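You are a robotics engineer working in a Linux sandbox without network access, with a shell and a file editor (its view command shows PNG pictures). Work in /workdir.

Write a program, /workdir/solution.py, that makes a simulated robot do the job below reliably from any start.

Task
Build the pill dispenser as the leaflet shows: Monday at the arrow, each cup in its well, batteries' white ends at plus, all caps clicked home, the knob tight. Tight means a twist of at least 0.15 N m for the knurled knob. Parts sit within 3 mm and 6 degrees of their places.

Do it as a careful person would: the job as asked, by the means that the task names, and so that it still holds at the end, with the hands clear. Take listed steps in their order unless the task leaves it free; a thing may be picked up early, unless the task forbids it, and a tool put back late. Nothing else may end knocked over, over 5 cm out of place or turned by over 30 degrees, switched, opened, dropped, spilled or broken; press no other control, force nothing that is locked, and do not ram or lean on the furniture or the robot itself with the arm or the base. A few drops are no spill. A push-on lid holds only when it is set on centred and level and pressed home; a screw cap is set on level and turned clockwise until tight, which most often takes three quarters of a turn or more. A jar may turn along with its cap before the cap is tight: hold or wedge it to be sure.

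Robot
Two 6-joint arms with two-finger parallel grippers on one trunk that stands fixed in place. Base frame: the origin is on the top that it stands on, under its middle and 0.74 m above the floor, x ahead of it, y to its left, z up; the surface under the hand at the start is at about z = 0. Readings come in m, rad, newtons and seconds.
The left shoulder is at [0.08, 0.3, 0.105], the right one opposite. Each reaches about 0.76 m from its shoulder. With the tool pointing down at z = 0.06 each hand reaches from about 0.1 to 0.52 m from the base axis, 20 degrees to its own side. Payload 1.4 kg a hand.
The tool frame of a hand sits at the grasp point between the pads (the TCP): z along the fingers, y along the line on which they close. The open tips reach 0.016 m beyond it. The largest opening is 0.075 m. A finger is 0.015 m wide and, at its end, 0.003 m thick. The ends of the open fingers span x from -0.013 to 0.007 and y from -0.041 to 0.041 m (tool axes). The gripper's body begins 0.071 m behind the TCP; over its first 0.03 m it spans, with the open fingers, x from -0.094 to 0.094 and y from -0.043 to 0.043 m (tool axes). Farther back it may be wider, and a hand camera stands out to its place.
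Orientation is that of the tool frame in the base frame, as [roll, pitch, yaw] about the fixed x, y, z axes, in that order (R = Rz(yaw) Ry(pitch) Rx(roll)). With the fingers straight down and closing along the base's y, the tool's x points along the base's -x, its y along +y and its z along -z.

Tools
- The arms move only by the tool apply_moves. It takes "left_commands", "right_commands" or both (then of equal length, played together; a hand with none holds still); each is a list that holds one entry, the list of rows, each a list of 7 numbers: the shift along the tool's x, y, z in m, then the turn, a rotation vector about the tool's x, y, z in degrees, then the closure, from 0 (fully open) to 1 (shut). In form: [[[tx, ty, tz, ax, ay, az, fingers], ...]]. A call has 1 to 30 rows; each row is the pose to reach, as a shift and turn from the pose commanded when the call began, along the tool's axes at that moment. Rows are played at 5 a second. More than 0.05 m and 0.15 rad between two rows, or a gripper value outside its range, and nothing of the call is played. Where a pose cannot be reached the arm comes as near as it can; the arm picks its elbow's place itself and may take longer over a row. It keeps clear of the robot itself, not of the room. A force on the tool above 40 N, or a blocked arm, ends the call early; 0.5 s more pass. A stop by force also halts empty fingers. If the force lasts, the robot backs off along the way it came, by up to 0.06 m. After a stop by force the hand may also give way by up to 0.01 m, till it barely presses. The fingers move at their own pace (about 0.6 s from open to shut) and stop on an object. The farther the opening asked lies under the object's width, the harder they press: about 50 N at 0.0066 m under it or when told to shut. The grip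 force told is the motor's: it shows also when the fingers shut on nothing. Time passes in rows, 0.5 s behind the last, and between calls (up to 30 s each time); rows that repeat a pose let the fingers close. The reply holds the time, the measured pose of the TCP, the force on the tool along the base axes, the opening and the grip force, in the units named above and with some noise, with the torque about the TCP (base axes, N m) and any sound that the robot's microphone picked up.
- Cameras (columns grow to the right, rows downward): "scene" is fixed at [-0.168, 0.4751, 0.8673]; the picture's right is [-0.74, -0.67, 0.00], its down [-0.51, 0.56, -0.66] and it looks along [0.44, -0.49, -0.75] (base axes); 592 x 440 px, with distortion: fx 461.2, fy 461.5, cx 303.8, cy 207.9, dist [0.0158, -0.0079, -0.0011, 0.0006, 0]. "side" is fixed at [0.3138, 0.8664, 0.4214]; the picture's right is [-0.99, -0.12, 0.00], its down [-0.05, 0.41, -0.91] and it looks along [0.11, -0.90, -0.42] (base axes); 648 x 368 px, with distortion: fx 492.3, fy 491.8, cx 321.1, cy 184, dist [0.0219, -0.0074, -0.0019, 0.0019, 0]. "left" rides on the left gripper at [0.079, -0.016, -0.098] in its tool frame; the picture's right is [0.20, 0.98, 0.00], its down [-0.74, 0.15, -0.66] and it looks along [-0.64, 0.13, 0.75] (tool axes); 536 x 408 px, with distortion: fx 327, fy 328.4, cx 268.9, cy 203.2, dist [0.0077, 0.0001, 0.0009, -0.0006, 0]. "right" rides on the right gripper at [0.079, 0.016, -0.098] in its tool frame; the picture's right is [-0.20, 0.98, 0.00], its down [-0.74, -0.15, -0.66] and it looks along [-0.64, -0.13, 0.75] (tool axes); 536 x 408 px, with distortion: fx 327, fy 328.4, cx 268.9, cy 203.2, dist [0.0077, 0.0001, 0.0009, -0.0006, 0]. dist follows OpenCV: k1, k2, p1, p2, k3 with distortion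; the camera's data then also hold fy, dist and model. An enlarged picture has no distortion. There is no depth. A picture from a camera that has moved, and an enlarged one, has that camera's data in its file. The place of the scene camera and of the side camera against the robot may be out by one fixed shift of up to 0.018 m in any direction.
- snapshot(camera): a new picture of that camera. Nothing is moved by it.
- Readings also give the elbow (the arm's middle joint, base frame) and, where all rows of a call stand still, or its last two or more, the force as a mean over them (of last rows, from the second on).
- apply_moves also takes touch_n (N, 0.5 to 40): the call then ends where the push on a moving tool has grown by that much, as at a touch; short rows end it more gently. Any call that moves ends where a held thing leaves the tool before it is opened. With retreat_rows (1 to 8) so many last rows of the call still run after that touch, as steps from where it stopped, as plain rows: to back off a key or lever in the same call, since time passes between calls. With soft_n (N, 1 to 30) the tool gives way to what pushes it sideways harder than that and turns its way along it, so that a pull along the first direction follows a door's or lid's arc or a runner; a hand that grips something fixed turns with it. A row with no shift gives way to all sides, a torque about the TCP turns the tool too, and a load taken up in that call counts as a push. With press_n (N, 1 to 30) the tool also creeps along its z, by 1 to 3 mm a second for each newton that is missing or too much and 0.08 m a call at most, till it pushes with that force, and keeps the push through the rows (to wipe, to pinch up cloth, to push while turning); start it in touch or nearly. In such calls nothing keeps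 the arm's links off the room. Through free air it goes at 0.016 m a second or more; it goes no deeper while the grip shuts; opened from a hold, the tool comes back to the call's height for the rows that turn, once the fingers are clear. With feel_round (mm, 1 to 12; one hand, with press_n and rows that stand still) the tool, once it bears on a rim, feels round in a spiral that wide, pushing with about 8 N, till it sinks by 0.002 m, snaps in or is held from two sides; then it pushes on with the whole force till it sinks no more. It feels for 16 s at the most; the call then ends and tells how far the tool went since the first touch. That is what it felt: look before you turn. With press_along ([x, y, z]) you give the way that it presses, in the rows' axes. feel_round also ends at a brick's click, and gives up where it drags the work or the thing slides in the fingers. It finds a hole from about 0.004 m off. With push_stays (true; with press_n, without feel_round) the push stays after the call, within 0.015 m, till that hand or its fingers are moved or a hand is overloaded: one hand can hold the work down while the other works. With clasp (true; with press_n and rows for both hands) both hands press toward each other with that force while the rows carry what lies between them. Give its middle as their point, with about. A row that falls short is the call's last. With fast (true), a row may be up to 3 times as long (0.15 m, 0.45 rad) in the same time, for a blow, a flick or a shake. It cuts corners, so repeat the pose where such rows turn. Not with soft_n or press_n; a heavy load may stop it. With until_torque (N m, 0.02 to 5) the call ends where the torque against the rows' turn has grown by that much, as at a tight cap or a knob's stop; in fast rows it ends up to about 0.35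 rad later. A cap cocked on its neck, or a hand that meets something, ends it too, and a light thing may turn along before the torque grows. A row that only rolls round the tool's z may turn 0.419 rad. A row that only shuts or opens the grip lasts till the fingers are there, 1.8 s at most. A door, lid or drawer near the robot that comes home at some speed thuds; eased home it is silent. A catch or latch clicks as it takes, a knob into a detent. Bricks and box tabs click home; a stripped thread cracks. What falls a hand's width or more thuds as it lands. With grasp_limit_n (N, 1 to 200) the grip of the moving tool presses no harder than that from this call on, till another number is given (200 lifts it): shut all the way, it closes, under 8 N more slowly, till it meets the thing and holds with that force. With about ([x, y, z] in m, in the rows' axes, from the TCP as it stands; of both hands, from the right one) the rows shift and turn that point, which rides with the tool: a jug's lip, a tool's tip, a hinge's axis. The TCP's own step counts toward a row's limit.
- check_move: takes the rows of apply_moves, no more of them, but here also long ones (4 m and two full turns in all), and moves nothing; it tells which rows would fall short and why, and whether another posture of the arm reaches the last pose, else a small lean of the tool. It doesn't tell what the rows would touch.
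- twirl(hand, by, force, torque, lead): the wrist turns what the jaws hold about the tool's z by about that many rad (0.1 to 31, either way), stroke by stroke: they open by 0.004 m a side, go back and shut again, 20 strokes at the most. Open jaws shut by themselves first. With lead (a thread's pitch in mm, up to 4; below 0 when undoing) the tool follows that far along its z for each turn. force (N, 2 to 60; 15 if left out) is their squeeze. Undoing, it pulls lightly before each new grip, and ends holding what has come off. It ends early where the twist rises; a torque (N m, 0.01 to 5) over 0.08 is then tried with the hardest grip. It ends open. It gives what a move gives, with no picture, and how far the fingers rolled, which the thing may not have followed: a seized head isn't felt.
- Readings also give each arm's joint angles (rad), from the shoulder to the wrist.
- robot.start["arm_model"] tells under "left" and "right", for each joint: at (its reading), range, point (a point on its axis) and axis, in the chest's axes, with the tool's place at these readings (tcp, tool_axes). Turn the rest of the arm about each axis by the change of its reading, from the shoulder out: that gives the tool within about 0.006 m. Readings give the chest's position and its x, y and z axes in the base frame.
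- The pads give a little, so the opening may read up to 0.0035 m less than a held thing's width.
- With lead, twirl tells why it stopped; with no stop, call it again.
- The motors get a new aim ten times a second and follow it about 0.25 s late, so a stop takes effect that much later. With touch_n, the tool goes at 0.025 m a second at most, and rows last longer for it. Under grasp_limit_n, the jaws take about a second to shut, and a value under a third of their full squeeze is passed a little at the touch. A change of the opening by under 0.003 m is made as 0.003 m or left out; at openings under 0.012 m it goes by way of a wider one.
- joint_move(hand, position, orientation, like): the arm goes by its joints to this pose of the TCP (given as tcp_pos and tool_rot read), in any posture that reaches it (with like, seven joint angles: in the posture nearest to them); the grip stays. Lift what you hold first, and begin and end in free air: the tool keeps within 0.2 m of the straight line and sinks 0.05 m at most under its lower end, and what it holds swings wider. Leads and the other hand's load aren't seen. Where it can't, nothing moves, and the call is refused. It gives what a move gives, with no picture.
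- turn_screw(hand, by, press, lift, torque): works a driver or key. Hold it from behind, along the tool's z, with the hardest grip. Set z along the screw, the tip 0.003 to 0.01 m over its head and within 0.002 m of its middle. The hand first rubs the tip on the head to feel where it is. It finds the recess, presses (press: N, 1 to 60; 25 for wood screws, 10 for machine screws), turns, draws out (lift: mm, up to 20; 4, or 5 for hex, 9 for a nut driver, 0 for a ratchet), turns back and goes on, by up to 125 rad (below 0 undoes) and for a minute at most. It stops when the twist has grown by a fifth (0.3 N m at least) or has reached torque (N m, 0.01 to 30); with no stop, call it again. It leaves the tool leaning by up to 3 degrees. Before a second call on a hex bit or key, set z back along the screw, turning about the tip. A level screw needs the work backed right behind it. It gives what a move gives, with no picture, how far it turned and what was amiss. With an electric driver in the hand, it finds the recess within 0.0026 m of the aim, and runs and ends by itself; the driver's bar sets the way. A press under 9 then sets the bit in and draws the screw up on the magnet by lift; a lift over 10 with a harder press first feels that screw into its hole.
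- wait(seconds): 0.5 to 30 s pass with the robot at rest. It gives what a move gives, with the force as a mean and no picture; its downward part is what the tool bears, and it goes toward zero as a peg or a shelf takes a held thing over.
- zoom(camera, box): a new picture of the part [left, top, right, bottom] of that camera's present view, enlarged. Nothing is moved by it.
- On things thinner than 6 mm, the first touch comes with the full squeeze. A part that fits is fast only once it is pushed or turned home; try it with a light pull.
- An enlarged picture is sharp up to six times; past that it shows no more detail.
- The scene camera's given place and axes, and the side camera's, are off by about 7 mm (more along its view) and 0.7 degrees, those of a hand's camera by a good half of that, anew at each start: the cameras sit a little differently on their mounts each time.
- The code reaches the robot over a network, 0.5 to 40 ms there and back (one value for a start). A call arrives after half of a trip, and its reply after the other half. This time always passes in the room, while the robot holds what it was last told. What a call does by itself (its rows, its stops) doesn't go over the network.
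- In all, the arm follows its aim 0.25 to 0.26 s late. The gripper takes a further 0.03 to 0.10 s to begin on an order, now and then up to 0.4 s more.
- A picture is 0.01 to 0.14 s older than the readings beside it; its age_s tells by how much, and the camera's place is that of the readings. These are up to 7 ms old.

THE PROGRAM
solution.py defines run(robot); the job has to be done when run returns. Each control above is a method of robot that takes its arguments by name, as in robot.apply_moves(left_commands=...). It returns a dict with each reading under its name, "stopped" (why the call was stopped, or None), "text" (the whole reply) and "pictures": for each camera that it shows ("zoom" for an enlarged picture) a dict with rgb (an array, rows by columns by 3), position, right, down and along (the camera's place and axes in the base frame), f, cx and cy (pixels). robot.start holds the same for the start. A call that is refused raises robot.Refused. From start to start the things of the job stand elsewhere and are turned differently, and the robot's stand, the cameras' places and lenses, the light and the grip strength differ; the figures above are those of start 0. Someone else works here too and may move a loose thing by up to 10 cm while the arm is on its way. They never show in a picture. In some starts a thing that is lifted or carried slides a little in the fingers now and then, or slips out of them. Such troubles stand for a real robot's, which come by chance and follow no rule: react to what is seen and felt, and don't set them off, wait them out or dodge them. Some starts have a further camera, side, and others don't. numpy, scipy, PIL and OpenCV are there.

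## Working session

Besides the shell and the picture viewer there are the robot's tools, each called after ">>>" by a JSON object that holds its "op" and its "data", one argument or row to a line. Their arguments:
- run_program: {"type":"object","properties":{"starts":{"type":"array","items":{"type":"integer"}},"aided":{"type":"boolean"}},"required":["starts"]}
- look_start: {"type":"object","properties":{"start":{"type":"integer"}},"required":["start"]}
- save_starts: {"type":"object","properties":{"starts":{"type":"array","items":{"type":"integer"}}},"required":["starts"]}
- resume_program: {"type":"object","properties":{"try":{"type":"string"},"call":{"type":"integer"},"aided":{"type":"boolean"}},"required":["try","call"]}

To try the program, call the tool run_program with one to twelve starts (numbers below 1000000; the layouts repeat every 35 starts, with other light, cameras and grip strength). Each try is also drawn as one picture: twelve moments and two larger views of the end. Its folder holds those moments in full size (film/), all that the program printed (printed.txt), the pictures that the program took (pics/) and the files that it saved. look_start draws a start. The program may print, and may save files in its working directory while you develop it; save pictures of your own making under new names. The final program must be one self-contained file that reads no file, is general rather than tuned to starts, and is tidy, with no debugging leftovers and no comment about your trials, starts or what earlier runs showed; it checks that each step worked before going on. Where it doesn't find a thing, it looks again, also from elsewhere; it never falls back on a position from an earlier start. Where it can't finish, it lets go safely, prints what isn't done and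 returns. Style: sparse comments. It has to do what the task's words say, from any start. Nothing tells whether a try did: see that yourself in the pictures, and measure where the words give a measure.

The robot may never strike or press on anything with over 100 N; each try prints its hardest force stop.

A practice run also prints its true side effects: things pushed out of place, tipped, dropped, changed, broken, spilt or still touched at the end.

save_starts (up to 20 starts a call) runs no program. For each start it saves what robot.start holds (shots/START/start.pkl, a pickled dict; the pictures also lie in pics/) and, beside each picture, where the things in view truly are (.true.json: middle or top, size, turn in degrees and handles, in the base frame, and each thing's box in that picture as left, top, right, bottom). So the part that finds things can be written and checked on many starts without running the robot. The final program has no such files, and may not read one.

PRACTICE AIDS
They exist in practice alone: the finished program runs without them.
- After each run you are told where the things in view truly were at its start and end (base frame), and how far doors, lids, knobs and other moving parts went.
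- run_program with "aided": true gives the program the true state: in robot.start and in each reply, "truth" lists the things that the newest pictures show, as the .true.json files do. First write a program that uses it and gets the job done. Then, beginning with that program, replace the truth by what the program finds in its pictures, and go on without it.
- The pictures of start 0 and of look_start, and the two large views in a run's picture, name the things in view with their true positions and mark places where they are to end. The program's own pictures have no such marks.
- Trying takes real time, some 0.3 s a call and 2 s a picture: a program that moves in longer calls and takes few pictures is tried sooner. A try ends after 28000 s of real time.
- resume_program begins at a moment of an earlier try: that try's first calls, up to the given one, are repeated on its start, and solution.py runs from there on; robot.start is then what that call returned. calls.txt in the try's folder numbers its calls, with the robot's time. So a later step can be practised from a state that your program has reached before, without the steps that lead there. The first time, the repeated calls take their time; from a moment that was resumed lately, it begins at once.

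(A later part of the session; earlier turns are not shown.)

```bash
cd /workdir; cat src/30_parts.py src/40_vision.py
```

```text
# ---------------------------------------------------------------- the parts (mm, from the middle of each one's foot)

WOOD, WHITE, GREY, DARK, SOOT, BLACK = (170, 115, 62), (235, 232, 222), (78, 78, 80), (50, 46, 44), (35, 32, 30), (0, 0, 0)
RED, GREEN, BLUE, ORANGE = (220, 45, 38), (52, 110, 64), (40, 92, 113), (214, 89, 12)
SILVER, STEEL, STONE, PILLS = (205, 205, 200), (150, 140, 125), (145, 140, 133), (215, 200, 185)
DAYS = {'Monday': (225, 56, 38), 'Tuesday': (228, 133, 35), 'Wednesday': (205, 168, 22), 'Thursday': (75, 180, 65),
        'Friday': (45, 156, 144), 'Saturday': (40, 68, 150), 'Sunday': (150, 70, 163)}
WELLS = {day: rz(2 * np.pi * k / 7)[:2, 0] * -56.1 for k, day in enumerate(DAYS)}
DECK = 28
STAND = 12 * MM


def base_model():
    top = lambda height: (DECK, DECK + height)
    solids = [disc(92, (0, DECK), WHITE, fillet=3, edges='s'),
              box((-172, 0), (-77.8, 77.8), (0, DECK), WHITE, fillet=3, edges='s'),
              box((-161, -111), (9.6, 62.4), top(2.1), DARK, edges='sf'),
              box((-165.4, -148.6), (-64.9, -15.1), top(0.2), (180, 188, 140)),
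              Solid(top(0.2), RED, [(-106.5, -9), (-117.9, 1.7), (-117.9, -19.7)]),
              box((-125.7, -117.9), (-12.7, -5.3), top(0.2), RED),
              disc(10.3, top(6.1), GREY, at=(-122, -50), edges='sf'),
              disc(2.7, top(12.9), WHITE, at=(-122, -50), fillet=2, edges='s'),
              disc(19.9, top(1.4), (120, 118, 115), edges='sf'),
              block((0, 0), (13.8, 13.8), top(19.2), GREY, edges='sf'),
              disc(4, (DECK, 85), (205, 195, 175), edges=''),
              disc(4, (85, 99.5), GREY, fillet=1, edges='s')]
    solids += [block((-136, y), (50, 2.5), top(14.5), GREY, edges='sf') for y in (8.4, 63.6)]
    solids += [block((-95.1, y), (11.7, 5.7), top(7.1), GREY, edges='sf') for y in (-13.8, 13.8)]
    solids += [block((x, y), (2.8, 5.5), top(9.1), (110, 105, 102), edges='s')
               for x in (-159.6, -141.4, -130.6, -112.4) for y in (17, 55)]
    return solids


def wheel_model():
    solids = [disc(80, (0, 4.2), WHITE, edges='s'), disc(15.2, (4.2, 30), WHITE, edges='s'),
              block((0, 0), (14.8, 14.8), (29.9, 30.05), DARK, edges='sf')]
    return solids + [disc(18.7, (4.2, 13.2), DAYS[day], bore=16.6, at=at, edges='sf') for day, at in WELLS.items()]


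def window_and_tab():
    solids = [box((-99.5, -86.5), (-9.5, 9.5), (0, 6.2), RED, edges='sf')]
    for s in (-19.65, 19.65):
        solids += [block((-55.8, s), (41.6, 2.3), (44.5, 48.3), WHITE, edges='s'),
                   block((-55.8 + s, 0), (2.3, 37), (44.5, 48.3), WHITE, edges='s')]
    return solids


def cover_model():
    return [disc(87, (41.3, 44.8), SILVER, bore=85.3, fillet=0.6, edges='sf'),
            disc(87, (0, 3.7), SILVER, bore=85.3, fillet=0.6, edges='sf'),
            disc(14.7, (42, 58), WHITE, fillet=0.4, edges='sc'), disc(4.7, (57.9, 58.05), (120, 110, 100), edges='sf'),
            disc(86.5, (0, 44.5), None, edges=''), *window_and_tab()]


def finger_model(gap):
    """The faces of the fingers that the hand's camera sees, in the tool frame."""
    solids, inner = [], gap / MM / 2
    back = ry(-2.6 * DEG) @ np.array([[0, 0, 1], [1, 0, 0], [0, 1, 0]])
    for s in (1, -1):
        solids.append(Solid(sorted((-s * inner, -s * (inner + 1))), BLACK, [(5.1, 16), (-5, 16), (-35.4, -25), (7.3, -25)],
                            R=rx(np.pi / 2), edges='sf'))
        for (z0, t0), (z1, t1) in (((0, 3.2), (-27.7, 7.2)), ((-27.7, 7.2), (-56, 17.7))):
            outline = [(s * inner, z0), (s * inner, z1), (s * (inner + t1), z1), (s * (inner + t0), z0)][::s]
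            solids.append(Solid((-1, 0), BLACK, outline, at=(5.1, 0, 16), R=back, edges='sf'))
    return solids


LEAFLET = [Solid((-213.4, 213.4), WHITE, [(0, 2.7), (190, 0), (156, 264)], R=rx(np.pi / 2), edges='sf')]
BENCH = LEAFLET + [box((205, 400), (-900, 1500), (0, 900), None), box((-520, 400), (-900, -550), (0, 900), None),
                   box((-180, 0), (503, 660), (0, 45), None), disc(58, (0, 40), None, at=(-270, 575)),
                   box((-350, 0), (645, 1500), (0, 70), None), box((-10, 400), (645, 1500), (0, 300), None)]
POLE = [disc(62, (0, 70), None, at=(-10, 0)), disc(32, (0, 900), None, at=(-10, 0))]
FEET = [solid for y in (-300, 300) for solid in (block((60, y), (76, 204), (0, 4), None),
                                                 disc(48, (0, 145), None, at=(60, y)))]
MOUNTINGS = POLE + FEET
# Where the robot's own guard against touching itself may begin to hold the arms back
BERTH = [solid for y in (-300, 300) for solid in (block((60, y), (116, 244), (0, 34), None),
                                                  disc(70, (0, 168), None, at=(60, y)))]


class Part:
    """A thing of the job, with how it is gripped and where it belongs.

    width, tip, squeeze: the grip's width, the fingertips' height on the part and the grip's force.
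    length: how long the sides are on which it is gripped.
    ways: the number of yaws that the grip may have (0: any); turns: the same for the part in its seat.
    seat: its place on its host; entry: how far above that it first meets the host;
    proud: how far above it the part may come to rest before it is pushed or screwed home.
    patch: the colour, radius and middle of a round patch by which it is spotted; mottle: how uneven that colour is.
    """

    def __init__(self, name, solids, patch, width=0.0, tip=0.0, squeeze=25.0, ways=0, turns=0, host=None, seat=(0, 0, 0),
                 entry=0.0, proud=0.0, snaps=False, mottle=None, length=None):
        self.name, self.solids, self.host, self.snaps, self.mottle = name, solids, host, snaps, mottle
        self.patch = patch[0], patch[1] * MM, np.multiply(patch[2], MM)
        self.width, self.tip, self.squeeze, self.ways, self.turns = width * MM, tip * MM, squeeze, ways, turns
        self.length = (length or width) * MM
        self.seat, self.entry, self.proud = shift(*np.multiply(seat, MM)), entry * MM, proud * MM
        self.corners = np.concatenate([apply(solid.T, solid.corners) for solid in solids])
        self.radius, self.height = norm(self.corners[:, :2]).max(), self.corners[:, 2].max()
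        self.balls = self.filling()
        self.place = None  # its pose on the table, or on its host once it is home
        self.home = False
        self.carrier = None  # the stand that it lies on

    @property
    def pose(self):
        if self.carrier:
            return None if self.carrier.place is None else self.carrier.place @ shift(z=STAND)
        if self.home:
            return None if self.host.pose is None else self.host.pose @ self.place
        return self.place

    def on(self, *parts):
        """Whether it is one of these, or built onto one."""
        return self in parts or self.carrier in parts or self.home and self.host.on(*parts)

    def filling(self):
        """Balls (x, y, z, radius) that fill the part, for keeping it clear of things."""
        sides = ConvexHull(self.corners[:, :2]).equations
        r = min(max(self.height / 2, 5 * MM), 14 * MM)
        a = np.arange(-8, 9) * 1.3 * r
        balls = vector(*np.meshgrid(a, a, np.unique([r, max(self.height - r, r)])), r).reshape(-1, 4)
        return balls[(balls[:, :2] @ sides[:, :2].T + sides[:, 2]).max(1) < -0.3 * r]

    def hull(self, T, margin):
        return apply(T, np.concatenate([self.corners + step for step in np.r_[EYE, -EYE] * margin]))


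def washer_stand():
    solids = [block((0, 0), (40, 40), (0, 4), SOOT, fillet=1, edges='sf'), disc(7.5, (4, 12), SOOT, edges='')]
    return Part('washer stand', solids, (DARK, 23, (0, 0, 4)), turns=4)


def leaflet_steps():
    """The base and the parts in the leaflet's order."""
    base = Part('base', base_model(), (WHITE, 100, (-30, 0, DECK)), turns=1)
    lying = dict(R=rx(np.pi / 2), at=(0, 0, 7), fillet=0.4, edges='sf')
    cell = [disc(7.25, (-25, 8.9), BLUE, **lying), disc(7.25, (8.9, 24.2), WHITE, **lying)]
    lens = [disc(14.35, (0, 15), ORANGE, edges='sf'), Dome((15, 24.5), ORANGE, radius=14.3)]
    hatch = [block((0, 0), (57, 64.3), (0, 20.75), STONE, fillet=0.45, edges='sfc')]
    parts = [Part('battery', cell, (BLUE, 12, (0, 8, 8)), 14, 2, 30, ways=2, turns=1, host=base, seat=(x, 36, DECK + 2.1),
                  entry=12.4, proud=5, snaps=True, mottle=0.3, length=49) for x in (-121.5, -150.5)]
    wheel = Part('cup wheel', wheel_model(), (WHITE, 80, (0, 0, 6)), 30.4, 12, 30, turns=1, host=base,
                 seat=(0, 0, DECK + 1.4), entry=17.8)
    parts += [Part('alarm lens', lens, (ORANGE, 16, (0, 0, 12)), 29, 3.5, host=base, seat=(-122, -50, DECK), entry=7,
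                   proud=1, snaps=True, mottle=0.24),
              Part('battery hatch', hatch, (STONE, 36, (0, 0, 14)), 56.4, 6, ways=2, turns=2, host=base,
                   seat=(-136, 36, DECK), entry=16, proud=3, snaps=True, length=64), wheel]
    for day in ('Wednesday', 'Tuesday', 'Monday', 'Sunday', 'Saturday', 'Friday', 'Thursday'):
        cup = [disc(15, (23, 32), DAYS[day], fillet=0.7, edges='sf'), disc(15, (0, 23), PILLS, fillet=1.5, edges='sf')]
        parts.append(Part(day + ' cup', cup, (DAYS[day], 16, (0, 0, 29)), 30, 16, 14, host=wheel, seat=(*WELLS[day], 4.2),
                          entry=9, mottle=0.11 if day == 'Wednesday' else 0.38))
    cover = Part('cover', cover_model(), (WHITE, 16, (0, 0, 54)), 29.4, 46.5, 35, turns=1, host=base, seat=(0, 0, DECK),
                 entry=29.5)
    lid = [block((0, 0), (42, 42), (6, 8.8), GREEN, fillet=0.4, edges='sc'), block((0, 0), (36, 36), (0, 6), GREEN, edges=''),
           block((0, 0), (13.4, 13.4), (8.8, 23), GREEN, fillet=1, edges='s')]
    parts += [cover,
              Part('washer', [disc(12.8, (1.9, 2), STEEL, bore=4.75, edges='s')], (STEEL, 13, (0, 0, 2)), 26, -3, 14, host=base,
                   seat=(0, 0, DECK + 58), entry=13.5, proud=3),
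              Part('knob', [disc(16.3, (0, 19.5), GREEN, fillet=1, edges='sf')], (GREEN, 18, (0, 0, 12)), 34, 5, host=base,
                   seat=(0, 0, DECK + 60), entry=11.5, proud=7, mottle=0.28),
              Part('window lid', lid, (GREEN, 24, (0, 0, 10)), 13.4, 11, 30, ways=4, turns=4, host=cover,
                   seat=(-55.8, 0, 42.3), entry=6, proud=3, snaps=True, mottle=0.2)]
    return base, parts


# ---------------------------------------------------------------- fitting models to pictures

TONES = np.array([[0.2, 0.2, 0.2], [0.71, -0.71, 0.0], [0.41, 0.41, -0.82]])


def tones(rgb):
    """Log colour, with brightness played down so that shadows matter little."""
    return (np.log(np.asarray(rgb, np.float32) + 22) @ TONES.T).astype(np.float32)


class Camera:
    """A pinhole camera at the pose T."""

    def __init__(self, picture, T):
        self.f, self.centre, self.T = picture['f'], np.array([picture['cx'], picture['cy']]), T
        self.size = np.array(picture['rgb'].shape[1::-1])

    @property
    def eye(self):
        return self.T[:3, 3]

    def depth(self, points):
        return (points - self.eye) @ self.T[:3, 2]

    def pixel(self, points):
        c = (points - self.eye) @ self.T[:3, :3]
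        return self.f * c[..., :2] / np.maximum(c[..., 2:], 1e-3) + self.centre

    def rays(self, pixels):
        xy = (pixels - self.centre) / self.f
        return np.concatenate([xy, np.ones_like(xy[..., :1])], -1) @ self.T[:3, :3].T

    def ground(self, pixels, z=0.0):
        rays = self.rays(pixels)
        return self.eye + rays * ((z - self.eye[2]) / np.minimum(rays[..., 2], -1e-3))[..., None]


def camera_of(picture):
    return frame(np.c_[picture['right'], picture['down'], picture['along']], picture['position'])


class View(Camera):
    """An undistorted picture; `hidden` marks what the robot itself covers in it."""

    def __init__(self, picture, T=None):
        super().__init__(picture, camera_of(picture) if T is None else T)
        self.picture, self.rgb = picture, picture['rgb']
        self.tones = cv2.GaussianBlur(tones(self.rgb), (0, 0), 0.7)
        self.hidden = np.zeros(self.rgb.shape[:2], np.uint8)

    def hide(self, points, margin):
        hull = cv2.convexHull(np.clip(self.pixel(points), -9000, 9000).round().astype(np.int32))
        cv2.fillConvexPoly(self.hidden, hull, 1)
        cv2.polylines(self.hidden, [np.r_[hull, hull[:1]]], True, 1,
                      int(2 * margin * self.f / max(self.depth(points).max(), 0.1)) + 1)

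    def shows(self, pixels, border=3):
        inside = ((pixels >= border) & (pixels <= self.size - 1 - border)).all(-1)
        at = np.clip(pixels, 0, self.size - 1).astype(int)
        return inside & (self.hidden[at[..., 1], at[..., 0]] == 0)

    def sample(self, image, pixels):
        pixels = np.asarray(pixels, np.float32)
        return cv2.remap(image, pixels[..., 0], pixels[..., 1], cv2.INTER_LINEAR, borderMode=cv2.BORDER_REPLICATE)


def cast(scene, eye, rays):
    """Depth, number of the solid and shaded colour that each ray meets first."""
    depth, which = np.full(len(rays), np.inf), np.full(len(rays), -1)
    colour = np.tile(np.array(WOOD, float), (len(rays), 1))
    heading = unit(rays)
    for k, solid in enumerate(scene):
        T = solid.T
        middle = T[:3, 3] + T[:3, 2] * solid.z.mean() - eye
        bound = solid.reach ** 2 + np.ptp(solid.z) ** 2 / 4
        near = np.flatnonzero(middle @ middle - (heading @ middle) ** 2 < bound)
        if len(near) and solid.colour is not None:
            t, end = solid.hit((eye - T[:3, 3]) @ T[:3, :3], rays[near] @ T[:3, :3])
            first = t < depth[near]
            near, upright = near[first], abs(T[2, 2]) > 0.7
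            depth[near], which[near] = t[first], k
            colour[near] = solid.colour * np.where(end[first] == upright, 1.0, 0.62)[:, None]
    return depth, which, colour


class Edges:
    """The visible edge points of a model at a pose, each with the colour step expected across it."""

    def __init__(self, view, solids, T, around=(), spacing=6.0, border=3):
        scene = placed(solids, T)
        pieces, owner = [np.zeros((3, 0, 3))], []
        for k, solid in enumerate(scene):
            S = solid.T
            distance = view.depth(S[:3, 3] + S[:3, 2] * solid.z.mean())
            if solid.edges and distance > 0.03:
                rims = solid.rims(apply(inv(S), view.eye), spacing * distance / view.f) @ S[:3, :3].T
                rims[:2] += S[:3, 3]
                pieces.append(rims)
                owner += [k] * rims.shape[1]
        sharp, points, along = np.concatenate(pieces, 1)
        pixels = view.pixel(points)
        index = np.flatnonzero(view.shows(pixels, border) & (view.depth(points) > 0.03))
        sharp, owner, pixels = sharp[index], np.array(owner, int)[index], pixels[index]
        normals = unit(view.pixel(points[index] + along[index] * 1e-4) - pixels)[:, ::-1] * [1, -1]
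        distance = view.depth(sharp)
        aside = normals * (0.2 * MM * view.f / distance)[:, None]
        rays = view.rays(np.r_[view.pixel(sharp) + aside, view.pixel(sharp) - aside])
        depth, which, colour = (np.stack(np.split(a, 2)) for a in cast(scene + list(around), view.eye, rays))
        step = tones(colour[0]) - tones(colour[1])
        curve = np.sqrt(0.5 * MM * np.array([solid.radius for solid in solids]))[owner]
        free = depth > distance - 1.5 * MM - curve * (which == owner)
        keep = (which == owner).any(0) & free.all(0) & (norm(step) > 0.12)
        self.index, self.owner, self.pixels, self.normals = index[keep], owner[keep], pixels[keep], normals[keep]
        self.local = apply(inv(T), points[self.index])
        self.contrast, self.tint = norm(step[keep]), unit(step[keep])
        self.view = view

    def __len__(self):
        return len(self.index)

    def measure(self, reach):
        """Offsets (px) and strengths (0 to 1) of the likeliest edges along each normal."""
        view, steps = self.view, np.arange(-reach - 2, reach + 3)
        line = self.pixels[:, None] + steps[None, :, None] * self.normals[:, None]
        along = self.normals[:, None, ::-1] * [1.5, -1.5]
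        profile = sum(view.sample(view.tones, line + k * along) for k in (-1.5, -0.5, 0.5, 1.5)) / 4
        change = profile[:, 2:] - profile[:, :-2]
        size = norm(change)
        agree = np.clip((change * self.tint[:, None]).sum(2) / (size + 1e-6), 0, 1)[:, 1:-1]
        before, here, after = size[:, :-2], size[:, 1:-1], size[:, 2:]
        peak = (here > before) & (here >= after) & view.shows(line[:, 2:-2], 1)
        light = 1 - 22 * np.exp(-profile[:, 2:-2, 0] / 0.6)
        clear = (here / (0.13 * self.contrast[:, None] * light ** 2 + 0.04)) ** 4
        strength = clear / (1 + clear) * (0.15 + 0.85 * agree ** 1.5) * peak
        offset = steps[2:-2] + np.clip(0.5 * (before - after) / np.minimum(before - 2 * here + after, -1e-6), -1, 1)
        best = np.argsort(-strength, 1)[:, :4]
        self.offsets, self.strengths = np.take_along_axis(offset, best, 1), np.take_along_axis(strength, best, 1)

    def misses(self, T, blur):
        """At pose T: how far the picture's edges lie off (px), how much each counts, and the slopes by a step of T."""
        view, points = self.view, apply(T, self.local)
        moved = ((view.pixel(points) - self.pixels) * self.normals).sum(1)
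        off = self.offsets - moved[:, None]
        weight = self.strengths * np.exp(-0.5 * (off / blur) ** 2)
        total = weight.sum(1)
        c = (points - view.eye) @ view.T[:3, :3]
        slope = np.c_[self.normals, -(self.normals * c[:, :2]).sum(1) / c[:, 2]] * view.f / c[:, 2:] @ view.T[:3, :3].T
        return ((weight * off).sum(1) / (total + 1e-9), np.minimum(total, 1),
                np.c_[slope, np.cross(points - T[:3, 3], slope)])


class Fit:
    """A model's pose as fitted to one or more views; `doubt` is the covariance of the guess."""

    def __init__(self, views, solids, guess, doubt, around=(), reach=8, start=None):
        prior = np.linalg.inv(doubt)
        T = guess if start is None else start
        self.T, self.score, self.count, self.doubt, self.edges = T, 0.0, 0, doubt, []
        for blurs in ((reach * 0.7, reach * 0.5, reach * 0.35, reach * 0.25), (2.0, 1.6, 1.2, 1.0, 0.9, 0.9)):
            edges = [e for e in (Edges(view, solids, T, around) for view in views) if len(e)]
            if sum(map(len, edges)) < 6:
                return
            for e in edges:
                e.measure(int(np.ceil(blurs[0] * 1.5)) + 1)
            for blur in blurs:
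                for _ in range(2):
                    miss, weight, slope = map(np.concatenate, zip(*(e.misses(T, max(blur, 1.0)) for e in edges)))
                    scaled = slope.T * weight / (4 + blur ** 2)
                    info = scaled @ slope + prior
                    T = nudged(T, np.linalg.solve(info, scaled @ miss + prior @ between(T, guess)))
        self.T, self.doubt, self.edges = T, np.linalg.inv(info), edges
        self.weight = np.concatenate([e.misses(T, 1.5)[1] for e in edges])
        self.owner = np.concatenate([e.owner for e in edges])
        self.score, self.count = self.weight.mean(), len(self.weight)

    def seen(self, view):
        """The score in one of the views alone."""
        return max((e.misses(self.T, 1.5)[1].mean() for e in self.edges if e.view is view), default=0.0)


def slide(view, solids, poses, reach, around=(), keep=1):
    """Slides each pose across the picture by up to `reach` (m); returns the best as (score, pose)."""
    middle = poses[0][:3, 3] + poses[0][:3, 2] * solids[0].z[1]
    scale = view.f / max(view.depth(middle), 0.05)
    shrink = int(np.clip(max(scale * 1.2 * MM, scale * reach / 36), 1, 8) + 0.5)
    n = int(np.ceil(scale * reach / shrink))
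    height, width = view.size[::-1] // shrink
    small = cv2.resize(view.tones[:height * shrink, :width * shrink], (width, height), interpolation=cv2.INTER_AREA)
    small = cv2.GaussianBlur(small, (0, 0), 0.8)
    rise = np.concatenate([cv2.Sobel(small, -1, 1, 0, scale=0.25), cv2.Sobel(small, -1, 0, 1, scale=0.25)], 2)
    rise[view.hidden[:height * shrink:shrink, :width * shrink:shrink] > 0] = 0
    rise = np.pad(rise, ((n + 1, n + 1), (n + 1, n + 1), (0, 0)))
    busy = 1 / (np.sqrt((rise ** 2).sum(2)) + 1e-4)
    far = np.hypot(*np.mgrid[-n:n + 1, -n:n + 1]) / (n + 1)
    results = []
    for T in poses:
        edges = Edges(view, solids, T, around, spacing=max(4.0, 2.5 * shrink))
        if len(edges) < 6:
            continue
        chosen = np.unique(np.linspace(0, len(edges) - 1, 160).astype(int))
        votes = np.zeros((2 * n + 1, 2 * n + 1), np.float32)
        filters = (edges.normals[:, :, None] * edges.tint[:, None]).reshape(-1, 6).astype(np.float32)
        for k in chosen:
            u, v = np.round((edges.pixels[k] + 0.5) / shrink + 0.5).astype(int)
            window = np.s_[v:v + 2 * n + 1, u:u + 2 * n + 1]
            along = np.maximum(rise[window] @ filters[k], 0)
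            votes += np.minimum(along / (0.3 * edges.contrast[k]), 1) * (along * busy[window]) ** 2
        votes *= (1 - 0.15 * far ** 2) / len(chosen)
        v, u = np.unravel_index(votes.argmax(), votes.shape)
        centre = apply(T, edges.local).mean(0)
        target = view.ground(view.pixel(centre) + (np.array([u, v]) - n) * shrink, centre[2])
        results.append((float(votes.max()), shift(*(target - centre)) @ T))
    return sorted(results, key=lambda r: -r[0])[:keep]


def likeness(view, points, colour):
    """How near the picture's colour at these points is to that colour, from 0 to 1."""
    off = (view.sample(view.tones, view.pixel(points)) - tones(colour)) * [0.5, 1, 1]
    return np.exp(-(off ** 2).sum(-1) / 0.3 ** 2)


def colour_match(view, part, T):
    """How well the hue and the mottle of a part's patch are borne out, from 0 to 1."""
    colour, radius, middle = part.patch
    points = apply(T, middle + rz(np.arange(60) * 2.4)[:, :, 0] * np.linspace(0.1, 0.7, 60)[:, None] * radius)
    seen, wanted = view.sample(view.tones, view.pixel(points)[None])[0, :, 1:] @ [1, 1j], tones(colour)[1:] @ [1, 1j]
    if part.mottle is None:
        return np.exp(-(max(abs(seen - wanted).mean() - 0.17, 0) / 0.15) ** 2) if part.radius < 0.06 else 1.0
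    strongest = seen[np.argsort(-abs(seen - 0.2 - 0.4j))[:24]].mean()
    uneven = max(abs(seen.std() / abs(strongest) - part.mottle) - 0.06, 0)
    return np.exp(-(np.angle(strongest / wanted) / (16 * DEG)) ** 2 - (uneven / 0.15) ** 2)


def patches(view, patch, count):
    """The places over the table where the picture shows a patch of that colour and size, the likeliest first."""
    colour, radius, middle = patch
    step = radius / 4
    grid = vector(*np.meshgrid(np.arange(-0.08, 0.72, step), np.arange(-0.96, 0.96, step)), middle[2])
    away = view.eye - grid
    seen = view.shows(view.pixel(grid)) & (view.depth(grid) > 0.05) & (away[..., 2] > 0.45 * norm(away))
    like, ring = likeness(view, grid, colour) * seen, np.hypot(*np.mgrid[-7:8, -7:8])
    inner, outer = (cv2.filter2D(like, -1, mask / mask.sum()) for mask in (ring <= 3.7, abs(ring - 6.2) < 1))
    contrast = inner - outer
    peak = (contrast > 0.12) & (contrast == cv2.dilate(contrast, np.ones((9, 9))))
    return grid[peak][np.argsort(-contrast[peak])[:count]]
```

```bash
cd /workdir; cat src/50_arm.py; cat src/70_watch.py
```

```text
# ---------------------------------------------------------------- the arms

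FLIP = np.diag([-1.0, 1.0, -1.0])
WRIST = np.array([0.044, 0.0, 0.1663])
LOW = np.array([-2.583, -1.535, 0.58, -1.535, 0.6, -2.059])
HIGH = np.array([3.019, 2.059, 3.0, 1.535, 2.55, 2.059])
UPPER, FORE, FORE_UP, LINK = 0.264, np.hypot(0.245, 0.06), np.arctan2(0.06, 0.245), 0.074
OPEN = 0.075
STIFFNESS = np.array([80, 80, 80, 10, 10, 10])  # of the joints, in N m per rad

# Joint offsets, the sag of two wrist joints, a shift of the whole arm and a last tweak of the camera's mount
USUAL = np.r_[np.zeros(6), -5.2 * DEG, -10 * DEG, np.zeros(9)]
SPREAD = np.r_[np.array([0.8, 0.6, 0.6, 3.5, 3, 2, 1.2, 2.5]) * DEG, [25 * MM] * 3, [0.4 * MM] * 3, [0.35 * DEG] * 3]

# Balls (x, y, z, radius) round one finger, y from its pad, and round the rest of the hand
FINGER = np.array([(1, 2, 12, 5), (-4, 2, 8, 5), (2, 2.5, 4, 6), (-10, 2.5, -2, 7), (1, 3, -8, 8), (-21, 4, -15, 9),
                   (0, 6, -26, 11), (-35, 7, -28, 13), (-58, 9, -42, 16), (-85, 9, -51, 16), (-28, 9, -48, 16),
                   (0, 9, -48, 16)]) * MM
PALM = np.array([(x, y, -72, 26) for x in (-80, -44, -6) for y in (-26, 26)]
                + [(-44, 0, -105, 42), (-44, 0, -145, 46), (84, -14, -108, 31), (35, -7, -112, 24)]) * MM
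BULK = np.r_[7:12, 19:24 + len(PALM)]  # those of a hand's balls that have no business near the table
FINGER_HULL = np.array([(x, y, z) for xs, ys, z in (((-7, 5), (-0.5, 4), 17), ((-31, 9), (-0.5, 10), -20),
                                                    ((-100, 14), (-0.5, 24), -55)) for x in xs for y in ys]) * MM


def tool(p, yaw=0.0, tilt=0.0):
    """The tool at p, pointing down but for a tilt toward the heading `yaw`."""
    return frame(rz(yaw) @ ry(-np.asarray(tilt, float)) @ FLIP, p)


def skeleton(side, q):
    """The places of the shoulder, the elbow, the forearm's two ends and the wrist, and the tool's pose."""
    q = np.moveaxis(q, -1, 0)
    slope, pitch = q[1] + q[2] - np.pi / 2, q[1] + q[2] + q[3] - np.pi
    r = np.cumsum(vector(0.02, UPPER * np.sin(q[1]), 0.06 * np.sin(slope), 0.245 * np.cos(slope), -LINK * np.sin(pitch)), -1)
    z = np.cumsum(vector(0.105, UPPER * np.cos(q[1]), 0.06 * np.cos(slope), -0.245 * np.sin(slope), -LINK * np.cos(pitch)), -1)
    heading = -side * q[0]
    joints = vector(0.06 + r * np.cos(heading)[..., None], 0.3 * side + r * np.sin(heading)[..., None], z)
    R = rz(heading) @ ry(pitch) @ rx(side * (q[4] - np.pi / 2)) @ rz(side * q[5]) @ FLIP
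    return joints, frame(R, joints[..., 4, :] + R @ WRIST)


def solve(side, T):
    """The joint angles for a pose of the tool; nan where it is too far."""
    x, y, z = np.moveaxis(apply(T, -WRIST) - [0.06, 0.3 * side, 0.105], -1, 0)
    heading = np.arctan2(y, x)
    M = rz(-heading) @ T[..., :3, :3] @ FLIP
    pitch, lean = np.arctan2(M[..., 0, 2], M[..., 2, 2]), -np.arcsin(np.clip(M[..., 1, 2], -1, 1))
    r, z = np.hypot(x, y) - 0.02 + LINK * np.sin(pitch), z + LINK * np.cos(pitch)
    with np.errstate(invalid='ignore'):
        bend = np.arccos((r * r + z * z - UPPER ** 2 - FORE ** 2) / (2 * UPPER * FORE))
    shoulder = np.arctan2(r, z) - np.arctan2(FORE * np.sin(bend), UPPER + FORE * np.cos(bend))
    return vector(-side * heading, shoulder, bend + FORE_UP, pitch + np.pi - shoulder - bend - FORE_UP,
                  np.pi / 2 + side * lean, side * np.arctan2(M[..., 1, 0], M[..., 1, 1]))


class Arm:
    """One arm with its camera. Joint angles are always as read; poses are true ones, as far as `bias` knows them."""

    def __init__(self, robot, hand):
        self.robot, self.hand, self.side = robot, hand, 1 if hand == 'left' else -1
        self.foot = np.array([0.06, 0.3 * self.side, 0.0])
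        self.bias, self.closure = USUAL.copy(), 0.0
        self.load = self.grip = self.choice = None
        self.finger_views, self.clicks, self.stopped, self.cut_short = [], 0, False, False
        self.shunned = []  # (pose of the tool, cost) where it was refused or had no luck
        self.lag = np.array([[3, 9, 7, 5, 3, 4], [2, 7, 7, 6, 2, 2]]) * 0.001
        self.take(robot.start)
        self.command = self.reading
        self.lens = robot.start['pictures'].get(hand) or robot.snapshot(camera=hand)['pictures'][hand]
        self.nominal_mount = self.finger_mount = inv(self.reading) @ camera_of(self.lens)
        self.bias[8:11] -= self.drift(self.bias)

    def take(self, reply):
        R = Rotation.from_euler('xyz', reply[self.hand + '_tool_rot']).as_matrix()
        self.reading = frame(R, reply[self.hand + '_tcp_pos'])
        self.q, self.gap = solve(self.side, self.reading), reply[self.hand + '_finger_gap']

    def bend(self, q, bias):
        """By how much the true joint angles differ from those read."""
        joints, T = skeleton(self.side, q)
        heading, pitch = -self.side * q[..., 0], q[..., 1:4].sum(-1) - np.pi
        weight = apply(T, np.array([-0.03, 0, -0.11]))
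        axes = rz(heading)[..., 1], self.side * (rz(heading) @ ry(pitch))[..., 0]
        levers = weight + 0.44 * joints[..., 4, :] - 1.44 * joints[..., 3, :], weight - joints[..., 4, :]
        sag = [np.cross(axis, lever)[..., 2] for axis, lever in zip(axes, levers)]
        return bias[:6] + vector(0, 0, 0, bias[6] * sag[0], bias[7] * sag[1], 0)

    def pose_at(self, q, bias=None):
        bias = self.bias if bias is None else bias
        return shift(*bias[8:11]) @ skeleton(self.side, q + self.bend(q, bias))[1]

    def drift(self, bias):
        """The error of the TCP's reading straight ahead of the arm, where it is known to be small."""
        ahead = tool(self.foot + [0.336, 0, 0.12])
        return (self.pose_at(solve(self.side, ahead), bias) - ahead)[:3, 3]

    def joints_for(self, T):
        q = solve(self.side, shift(*-self.bias[8:11]) @ T)
        return q - self.bend(q - self.bias[:6], self.bias)

    def room(self, q):
        """How far the joints are from their ends."""
        both = np.stack([q, q + self.bias[:6]])
        return np.nan_to_num(np.minimum(both - LOW, HIGH - both).min((0, -1)), nan=-1)

    def reluctance(self, T):
        """The cost of coming back to about where it went wrong before."""
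        return sum(np.where((norm((T - bad)[..., :3, 3]) < 0.015) & (norm(norm((T - bad)[..., :3, :3])) < 0.3), cost, 0)
                   for bad, cost in self.shunned)

    def heading(self, p):
        return np.arctan2(p[..., 1] - self.foot[1], p[..., 0] - self.foot[0])

    @property
    def pose(self):
        return self.pose_at(self.q)

    def mount(self, bias=None):
        return nudged(np.eye(4), (self.bias if bias is None else bias)[11:]) @ self.finger_mount

    def find_fingers(self, picture):
        """Learns where the camera sits on the hand from the open fingers in its pictures."""
        self.finger_views.append(View(picture, self.nominal_mount))
        fingers, doubt = finger_model(self.gap), leeway(np.eye(4), self.nominal_mount, [3] * 3, [0.3] * 3)
        fit = Fit(self.finger_views, fingers, np.eye(4), doubt, reach=24)
        fit = Fit(self.finger_views, fingers, np.eye(4), doubt, reach=8, start=fit.T)
        self.finger_mount = inv(fit.T) @ self.nominal_mount

    def balls(self, q, gap, load=None):
        """Centres and radii of balls round the fingers, the rest of the hand, the arm and the load's balls."""
        joints, T = skeleton(self.side, q + self.bend(q, self.bias))
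        finger = FINGER + [0, gap / 2, 0, 0]
        hand = np.concatenate([finger, finger * [1, -1, 1, 1], PALM * [1, self.side, 1, 1]] + ([] if load is None else [load]))
        steps = np.array([0.4, 0.7, 1, 2, 2.25, 2.5, 2.75, 3, 4])
        links = np.maximum(1 - abs(steps[:, None] - np.arange(5)), 0) @ joints
        radii = np.array([42, 42, 56, 50, 42, 40, 42, 52, 56]) * MM
        return np.concatenate([apply(T, hand[:, :3]), links], -2) + self.bias[8:11], np.r_[hand[:, 3], radii]

    def commands(self, path, closure):
        steps = between(np.eye(4), inv(self.command) @ skeleton(self.side, path)[1])
        for before, turn in zip(steps[:, 3:], steps[1:, 3:]):
            if norm(turn - before) > np.pi:  # past half a turn: go on the same way round
                turn -= 2 * np.pi * unit(turn)
        return {self.hand + '_commands': [np.c_[steps[:, :3], steps[:, 3:] / DEG, np.full(len(steps), closure)].tolist()]}

    def refusals(self, path, gap=None):
        """The numbers of the rows, of 30 at most, that the robot would not reach."""
        reply = self.robot.check_move(**self.commands(path, self.closure if gap is None else 1 - gap / OPEN))
        listed = re.search(r'fall short: row ([\d, ]+)', reply['text'])
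        return [int(row) - 1 for row in re.findall(r'\d+', listed[1])] if listed else []

    def play(self, path, gap=None, **options):
        """Runs through rows of joint angles, up to the last that is in reach."""
        if gap is not None:
            self.closure = float(np.clip(1 - gap / OPEN, 0, 1))
        for batch in np.split(np.asarray(path), range(30, len(path), 30)):
            refused = self.refusals(batch) if abs(batch - self.aim).max() > 1e-6 else []
            count = max(set(range(-1, len(batch))) - set(refused)) + 1
            whole, batch = count == len(batch), batch[:count] if count else self.aim[None]
            reply = self.robot.apply_moves(**self.commands(batch, self.closure), **options)
            self.take(reply)
            self.clicks += any(sound in reply['text'].partition('heard')[2] for sound in ('snap', 'click'))
            self.stopped, self.cut_short = bool(reply['stopped']), bool(reply['stopped']) or not whole
            self.command = self.reading if self.stopped else skeleton(self.side, batch[-1])[1]
            if self.load and not self.load.home and self.gap < self.load.width - 6 * MM:
                part, self.load = self.load, None
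                part.place = levelled(self.pose @ self.grip)
                raise Lost(part)
            if self.cut_short:
                break

    @property
    def aim(self):
        return solve(self.side, self.command)

    def rows_to(self, goal, start=None, step=0.042):
        """Rows along a straight line in joint space, none longer than a row may be."""
        start = self.aim if start is None else start
        fine = skeleton(self.side, np.linspace(start, goal, 25))[1]
        moves = between(fine[:-1], fine[1:])
        count = int(24 * max(norm(moves[:, :3]).max() / step, norm(moves[:, 3:]).max() / 0.135)) + 1
        return np.linspace(start, goal, count + 1)[1:]

    def follow(self, poses, free=False, force=0.0, **options):
        """Runs through true poses, each joint's aim led by as much as its friction makes it trail."""
        path = self.joints_for(np.asarray(poses))
        if not (path[:, 2] > FORE_UP + 0.1).all():
            raise NoWay('out of reach')
        way = np.clip(np.diff(path, axis=0, prepend=[self.q]) / 0.001, -1, 1)
        which = (way > 0).astype(int), np.arange(6)
        aims = path + way * self.lag[which] + self.give(path, force)
        self.play(np.concatenate([self.rows_to(aim, before) for aim, before in zip(aims, [self.aim, *aims])]), **options)
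        if free and not self.cut_short:
            last = which[0][-1], which[1]
            self.lag[last] = np.clip(self.lag[last] + 0.5 * way[-1] * (path[-1] - self.q), -0.003, 0.018)

    def glide(self, T, step=0.015, **options):
        """Moves the tool straight to T; returns by how much the pads are short of it."""
        move = between(self.pose, T)
        count = int(max(norm(move[:3]) / step, norm(move[3:]) / 0.1)) + 1
        self.follow(nudged(self.pose, np.arange(1, count + 1)[:, None] / count * move), **options)
        return apply(T, PINCH) - apply(self.pose, PINCH)

    def give(self, q, force):
        """How far the soft joints must be aimed past q for the pads to push straight down with that force."""
        height = lambda q: apply(skeleton(self.side, q)[1], PINCH)[..., 2]
        return -force * (height(q[..., None, :] + 1e-4 * np.eye(6)) - height(q)[..., None]) / 1e-4 / STIFFNESS

    def push(self, force):
        """Presses straight down from where the tool is, and eases off again."""
        start, give = self.q, self.give(self.q, force)
        give += np.clip(give / 0.01, -1, 1) * self.lag.mean(0)
        self.play(start + give * np.minimum(np.linspace(0.2, 1.3, 7), 1)[:, None])
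        self.play(np.linspace(self.aim, self.q, 4)[1:])

    def set_gap(self, gap, **options):
        self.play([self.aim], gap, **options)

    def view(self, points=None):
        """A picture from the hand's camera, enlarged to just hold these points."""
        size = np.array(self.lens['rgb'].shape[1::-1])
        low, high = np.zeros(2), size
        if points is not None:
            pixels = np.clip(Camera(self.lens, self.pose @ self.mount()).pixel(points), 0, size)
            span = size * np.clip((np.ptp(pixels, axis=0) / size).max(), 0.25, 1)
            low = np.clip((pixels.min(0) + pixels.max(0) - span) / 2, 0, size - span)
            high = low + span
        corners = np.r_[low, high].round().astype(int).tolist()
        return self.view_of(self.robot.zoom(camera=self.hand, box=corners)['pictures']['zoom'])

    def view_of(self, picture):
        self.reading = camera_of(picture) @ inv(self.nominal_mount)
        self.q = solve(self.side, self.reading)
        view = View(picture, self.pose @ self.mount())
        view.q, view.hand = self.q, self.pose
        for s, part in itertools.product((-1, 1), (np.s_[:8], np.s_[4:])):
            view.hide(apply(self.pose, (FINGER_HULL[part] + [0, self.gap / 2, 0]) * [1, s, 1]), 1.2 * MM)
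        view.hide(apply(self.pose, np.array(list(itertools.product((-95, 8), (-70, 70), (-54, -75)))) * MM), 1.2 * MM)
        return view


# ---------------------------------------------------------------- looking

class Watcher(Planner):
    """Keeps the places of things, and the arms' errors, up to date from pictures."""

    def __init__(self, robot):
        super().__init__(robot)
        self.album = []  # (arm, view) of the wide views so far
        self.marks = []  # (name, pose) of a large part for each spell in which it stood still
        self.sightings = []  # (arm, mark, joint angles, pose before the camera, doubt)

    def scenery(self, arm, part):
        """What may hide a part from this arm's camera."""
        held = [] if arm.load in (None, part) else placed(arm.load.solids, arm.pose @ arm.grip)
        return self.things([part]) + held + placed(LEAFLET, self.bench)

    def without_arms(self, view):
        for arm in self.arms:
            for centre, radius in zip(*arm.balls(arm.q, arm.gap)):
                if view.depth(centre) > 0.15:
                    view.hide(centre[None], 0.8 * radius)
        return view

    def learn(self):
        """Fits the arms' errors and the marks' poses to all sightings; returns how badly each one fits."""
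        who, marks, q, seen, doubts = map(np.array, zip(*self.sightings))
        whiten = np.linalg.inv(np.linalg.cholesky(doubts))

        def misses(x):
            poses, drifts = np.empty_like(seen), []
            for k, arm in enumerate(self.arms):
                bias = USUAL + SPREAD * x[17 * k:17 * k + 17]
                poses[who == k] = arm.pose_at(q[who == k], bias) @ arm.mount(bias) @ seen[who == k]
                drifts += list(arm.drift(bias) / (2.5 * MM))
            off = whiten @ between(flat(*x[34:].reshape(-1, 3)[marks].T), poses)[..., None]
            return np.r_[off.ravel(), x[:34], drifts]

        start = [(arm.bias - USUAL) / SPREAD for arm in self.arms] + [np.r_[T[:2, 3], yaw_of(T)] for _, T in self.marks]
        best = least_squares(misses, np.concatenate(start), method='lm', x_scale='jac', max_nfev=600)
        for k, arm in enumerate(self.arms):
            arm.bias = USUAL + SPREAD * best.x[17 * k:17 * k + 17]
        self.marks = [(name, flat(*x)) for (name, _), x in zip(self.marks, best.x[34:].reshape(-1, 3))]
        return norm(best.fun[:6 * len(q)].reshape(-1, 6))

    def note(self, arm, view, part, fit):
        """Takes a fit of a large part as a sighting; one that doesn't agree with the earlier ones starts a new spell."""
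        spells = [k for k, (name, _) in enumerate(self.marks) if name == part.name]
        doubt = fit.doubt + leeway(fit.T, view.hand, [0.4] * 3, [0.12] * 3)
        before = [a.bias for a in self.arms]
        for mark in spells[-1:] + [len(self.marks)]:
            marks = list(self.marks)
            self.marks += [(part.name, levelled(fit.T))] * (mark == len(marks))
            self.sightings.append((self.arms.index(arm), mark, view.q, inv(view.T) @ fit.T, doubt))
            self.misfit = self.learn()
            if self.misfit.max() < 6:
                part.place = self.marks[mark][1]
                return True
            self.sightings.pop()
            self.marks, self.arms[0].bias, self.arms[1].bias = marks, *before
        return False

    def calibrate(self, arm, mark, count):
        """Learns the errors of the arm's readings from several views of one large part."""
        self.give_way(arm)
        visited = []
        for _ in range(count + 4):
            T, cost = self.viewpoints(arm, apply(mark.pose, mark.corners.mean(0)), (0.22, 0.28, 0.35, 0.45), leans=(-20, 0, 20))
            if visited:
                apart = norm((arm.joints_for(T)[:, None] - visited) * [1, 1, 1, 1.5, 2, 0.7]).min(1)
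                cost = cost - 2 * np.minimum(apart, 1.2)
            self.travel(arm, T[cost.argmin()])
            picture = arm.view().picture
            visited.append(arm.q)
            if len(arm.finger_views) < 5:
                arm.find_fingers(picture)
            view = self.without_arms(arm.view_of(picture))
            self.album.append((arm, view))
            fit = self.relocate(arm, view, mark, 0.07 if len(visited) < 3 else 0.03)
            count -= fit.score > 0.5 and self.note(arm, view, mark, fit)
            if not count:
                return
        raise Trouble('the ' + mark.name + ' is not seen well enough')

    def relocate(self, arm, view, part, reach):
        solids, around = self.whole(part), self.scenery(arm, part)
        best = Fit([], solids, part.pose, np.eye(6))
        for _, T in slide(view, solids, part.pose @ flat(0, 0, np.array([0, -8, 8]) * DEG), reach, around, 2):
            doubt = leeway(T, view.T, [2] * 3, [5] * 3) + leeway(T, T, [20, 20, 10], [1, 1, 10])
            fit = Fit([view], solids, T, doubt, around, 14)
            best = max(best, Fit([view], solids, T, doubt, around, 8, fit.T), key=lambda fit: fit.score)
        return best

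    def refit(self, arm, views, part, guess, mm, degrees, height=0.2):
        """Fits a part that stands on the table or in its seat, about as far off its guessed place as that."""
        solids, around, view = self.whole(part), self.scenery(arm, part), views[0]
        doubt = leeway(guess, view.hand, [0.6] * 3, [0.25] * 3) + leeway(guess, guess, [mm, mm, height], [0.1, 0.1, degrees])
        starts = [guess]
        if mm > 2:
            turns = np.array([0, -1, 1])[:3 if degrees > 3 else 1] * degrees * DEG
            starts += [T for _, T in slide(view, solids, guess @ flat(0, 0, turns), 2.5 * mm * MM, around)]
        fits = [Fit(views, solids, guess, doubt, around, 12, start) for start in starts]
        return Fit(views, solids, guess, doubt, around, 6, max(fits, key=lambda fit: fit.score).T)

    def refit_grip(self, arm, view, mm, degrees):
        """Fits the held part in the hand."""
        part, around = arm.load, self.scenery(arm, arm.load)
        guess, pinch = view.hand @ arm.grip, view.hand @ shift(*PINCH)
        doubt = leeway(guess, pinch, [mm, 0.3, mm], [0.3, degrees, 0.3]) + leeway(guess, guess, [0] * 3, [0, 0, 0.5])
        starts = [guess]
        if mm > 1:
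            swung = pinch @ frame(ry(np.array([0, -1, 1, -2, 2]) * degrees * DEG)) @ inv(pinch) @ guess
            starts += [T for _, T in slide(view, part.solids, swung, 2.5 * mm * MM, around, 2)]
        fits = [Fit([view], part.solids, guess, doubt, around, 12, start) for start in starts]
        return Fit([view], part.solids, guess, doubt, around, 6, max(fits, key=lambda fit: fit.score).T)

    def sight_grip(self, arm, view):
        """Follows the held part in the fingers; a slide is believed only where the picture clearly shows it."""
        firm, slid = self.refit_grip(arm, view, 0.4, 0.5), self.refit_grip(arm, view, 3, 6)
        arm.grip = inv(view.hand) @ (slid if slid.score > max(firm.score + 0.15, 0.4) else firm).T

    def look_at(self, part):
        """A steep view of a part from a free hand."""
        middle, options = apply(part.pose, part.corners.mean(0)), []
        for arm in (arm for arm in self.arms if arm.load is None):
            T, cost = self.viewpoints(arm, middle, (0.22, 0.27, 0.33, 0.42), (-30, -15, 0, 15, 30), (-20, 0, 20))
            options += [(cost[k] + 0.2 * self.random.random(), arm, T[k]) for k in np.argsort(cost)[:3]]
        for _, arm, T in sorted(options, key=lambda option: option[0]):
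            try:
                self.give_way(arm)
                self.travel(arm, T, 0.004)
                return arm, self.without_arms(arm.view(part.hull(part.pose, 0.04)))
            except NoWay:
                continue
        raise NoWay('no view of the ' + part.name)

    def inspect(self, part):
        """Fixes the place of a large part; the cover's yaw shows in its window and tab alone."""
        arm, view = self.look_at(part)
        fit = self.relocate(arm, view, part, 0.045)
        if part is self.cover and fit.score > 0.25:
            turned = fit.T @ flat(0, 0, np.arange(0, 360, 4) * DEG)
            for vote, T in slide(view, window_and_tab(), turned, 4 * MM, placed(part.solids[:4], fit.T)):
                fit = self.refit(arm, [view], part, frame(T[:3, :3], fit.T[:3, 3]), 1.5, 3)
        if fit.score < 0.33:
            raise Lost(part)
        part.place = levelled(fit.T)
```

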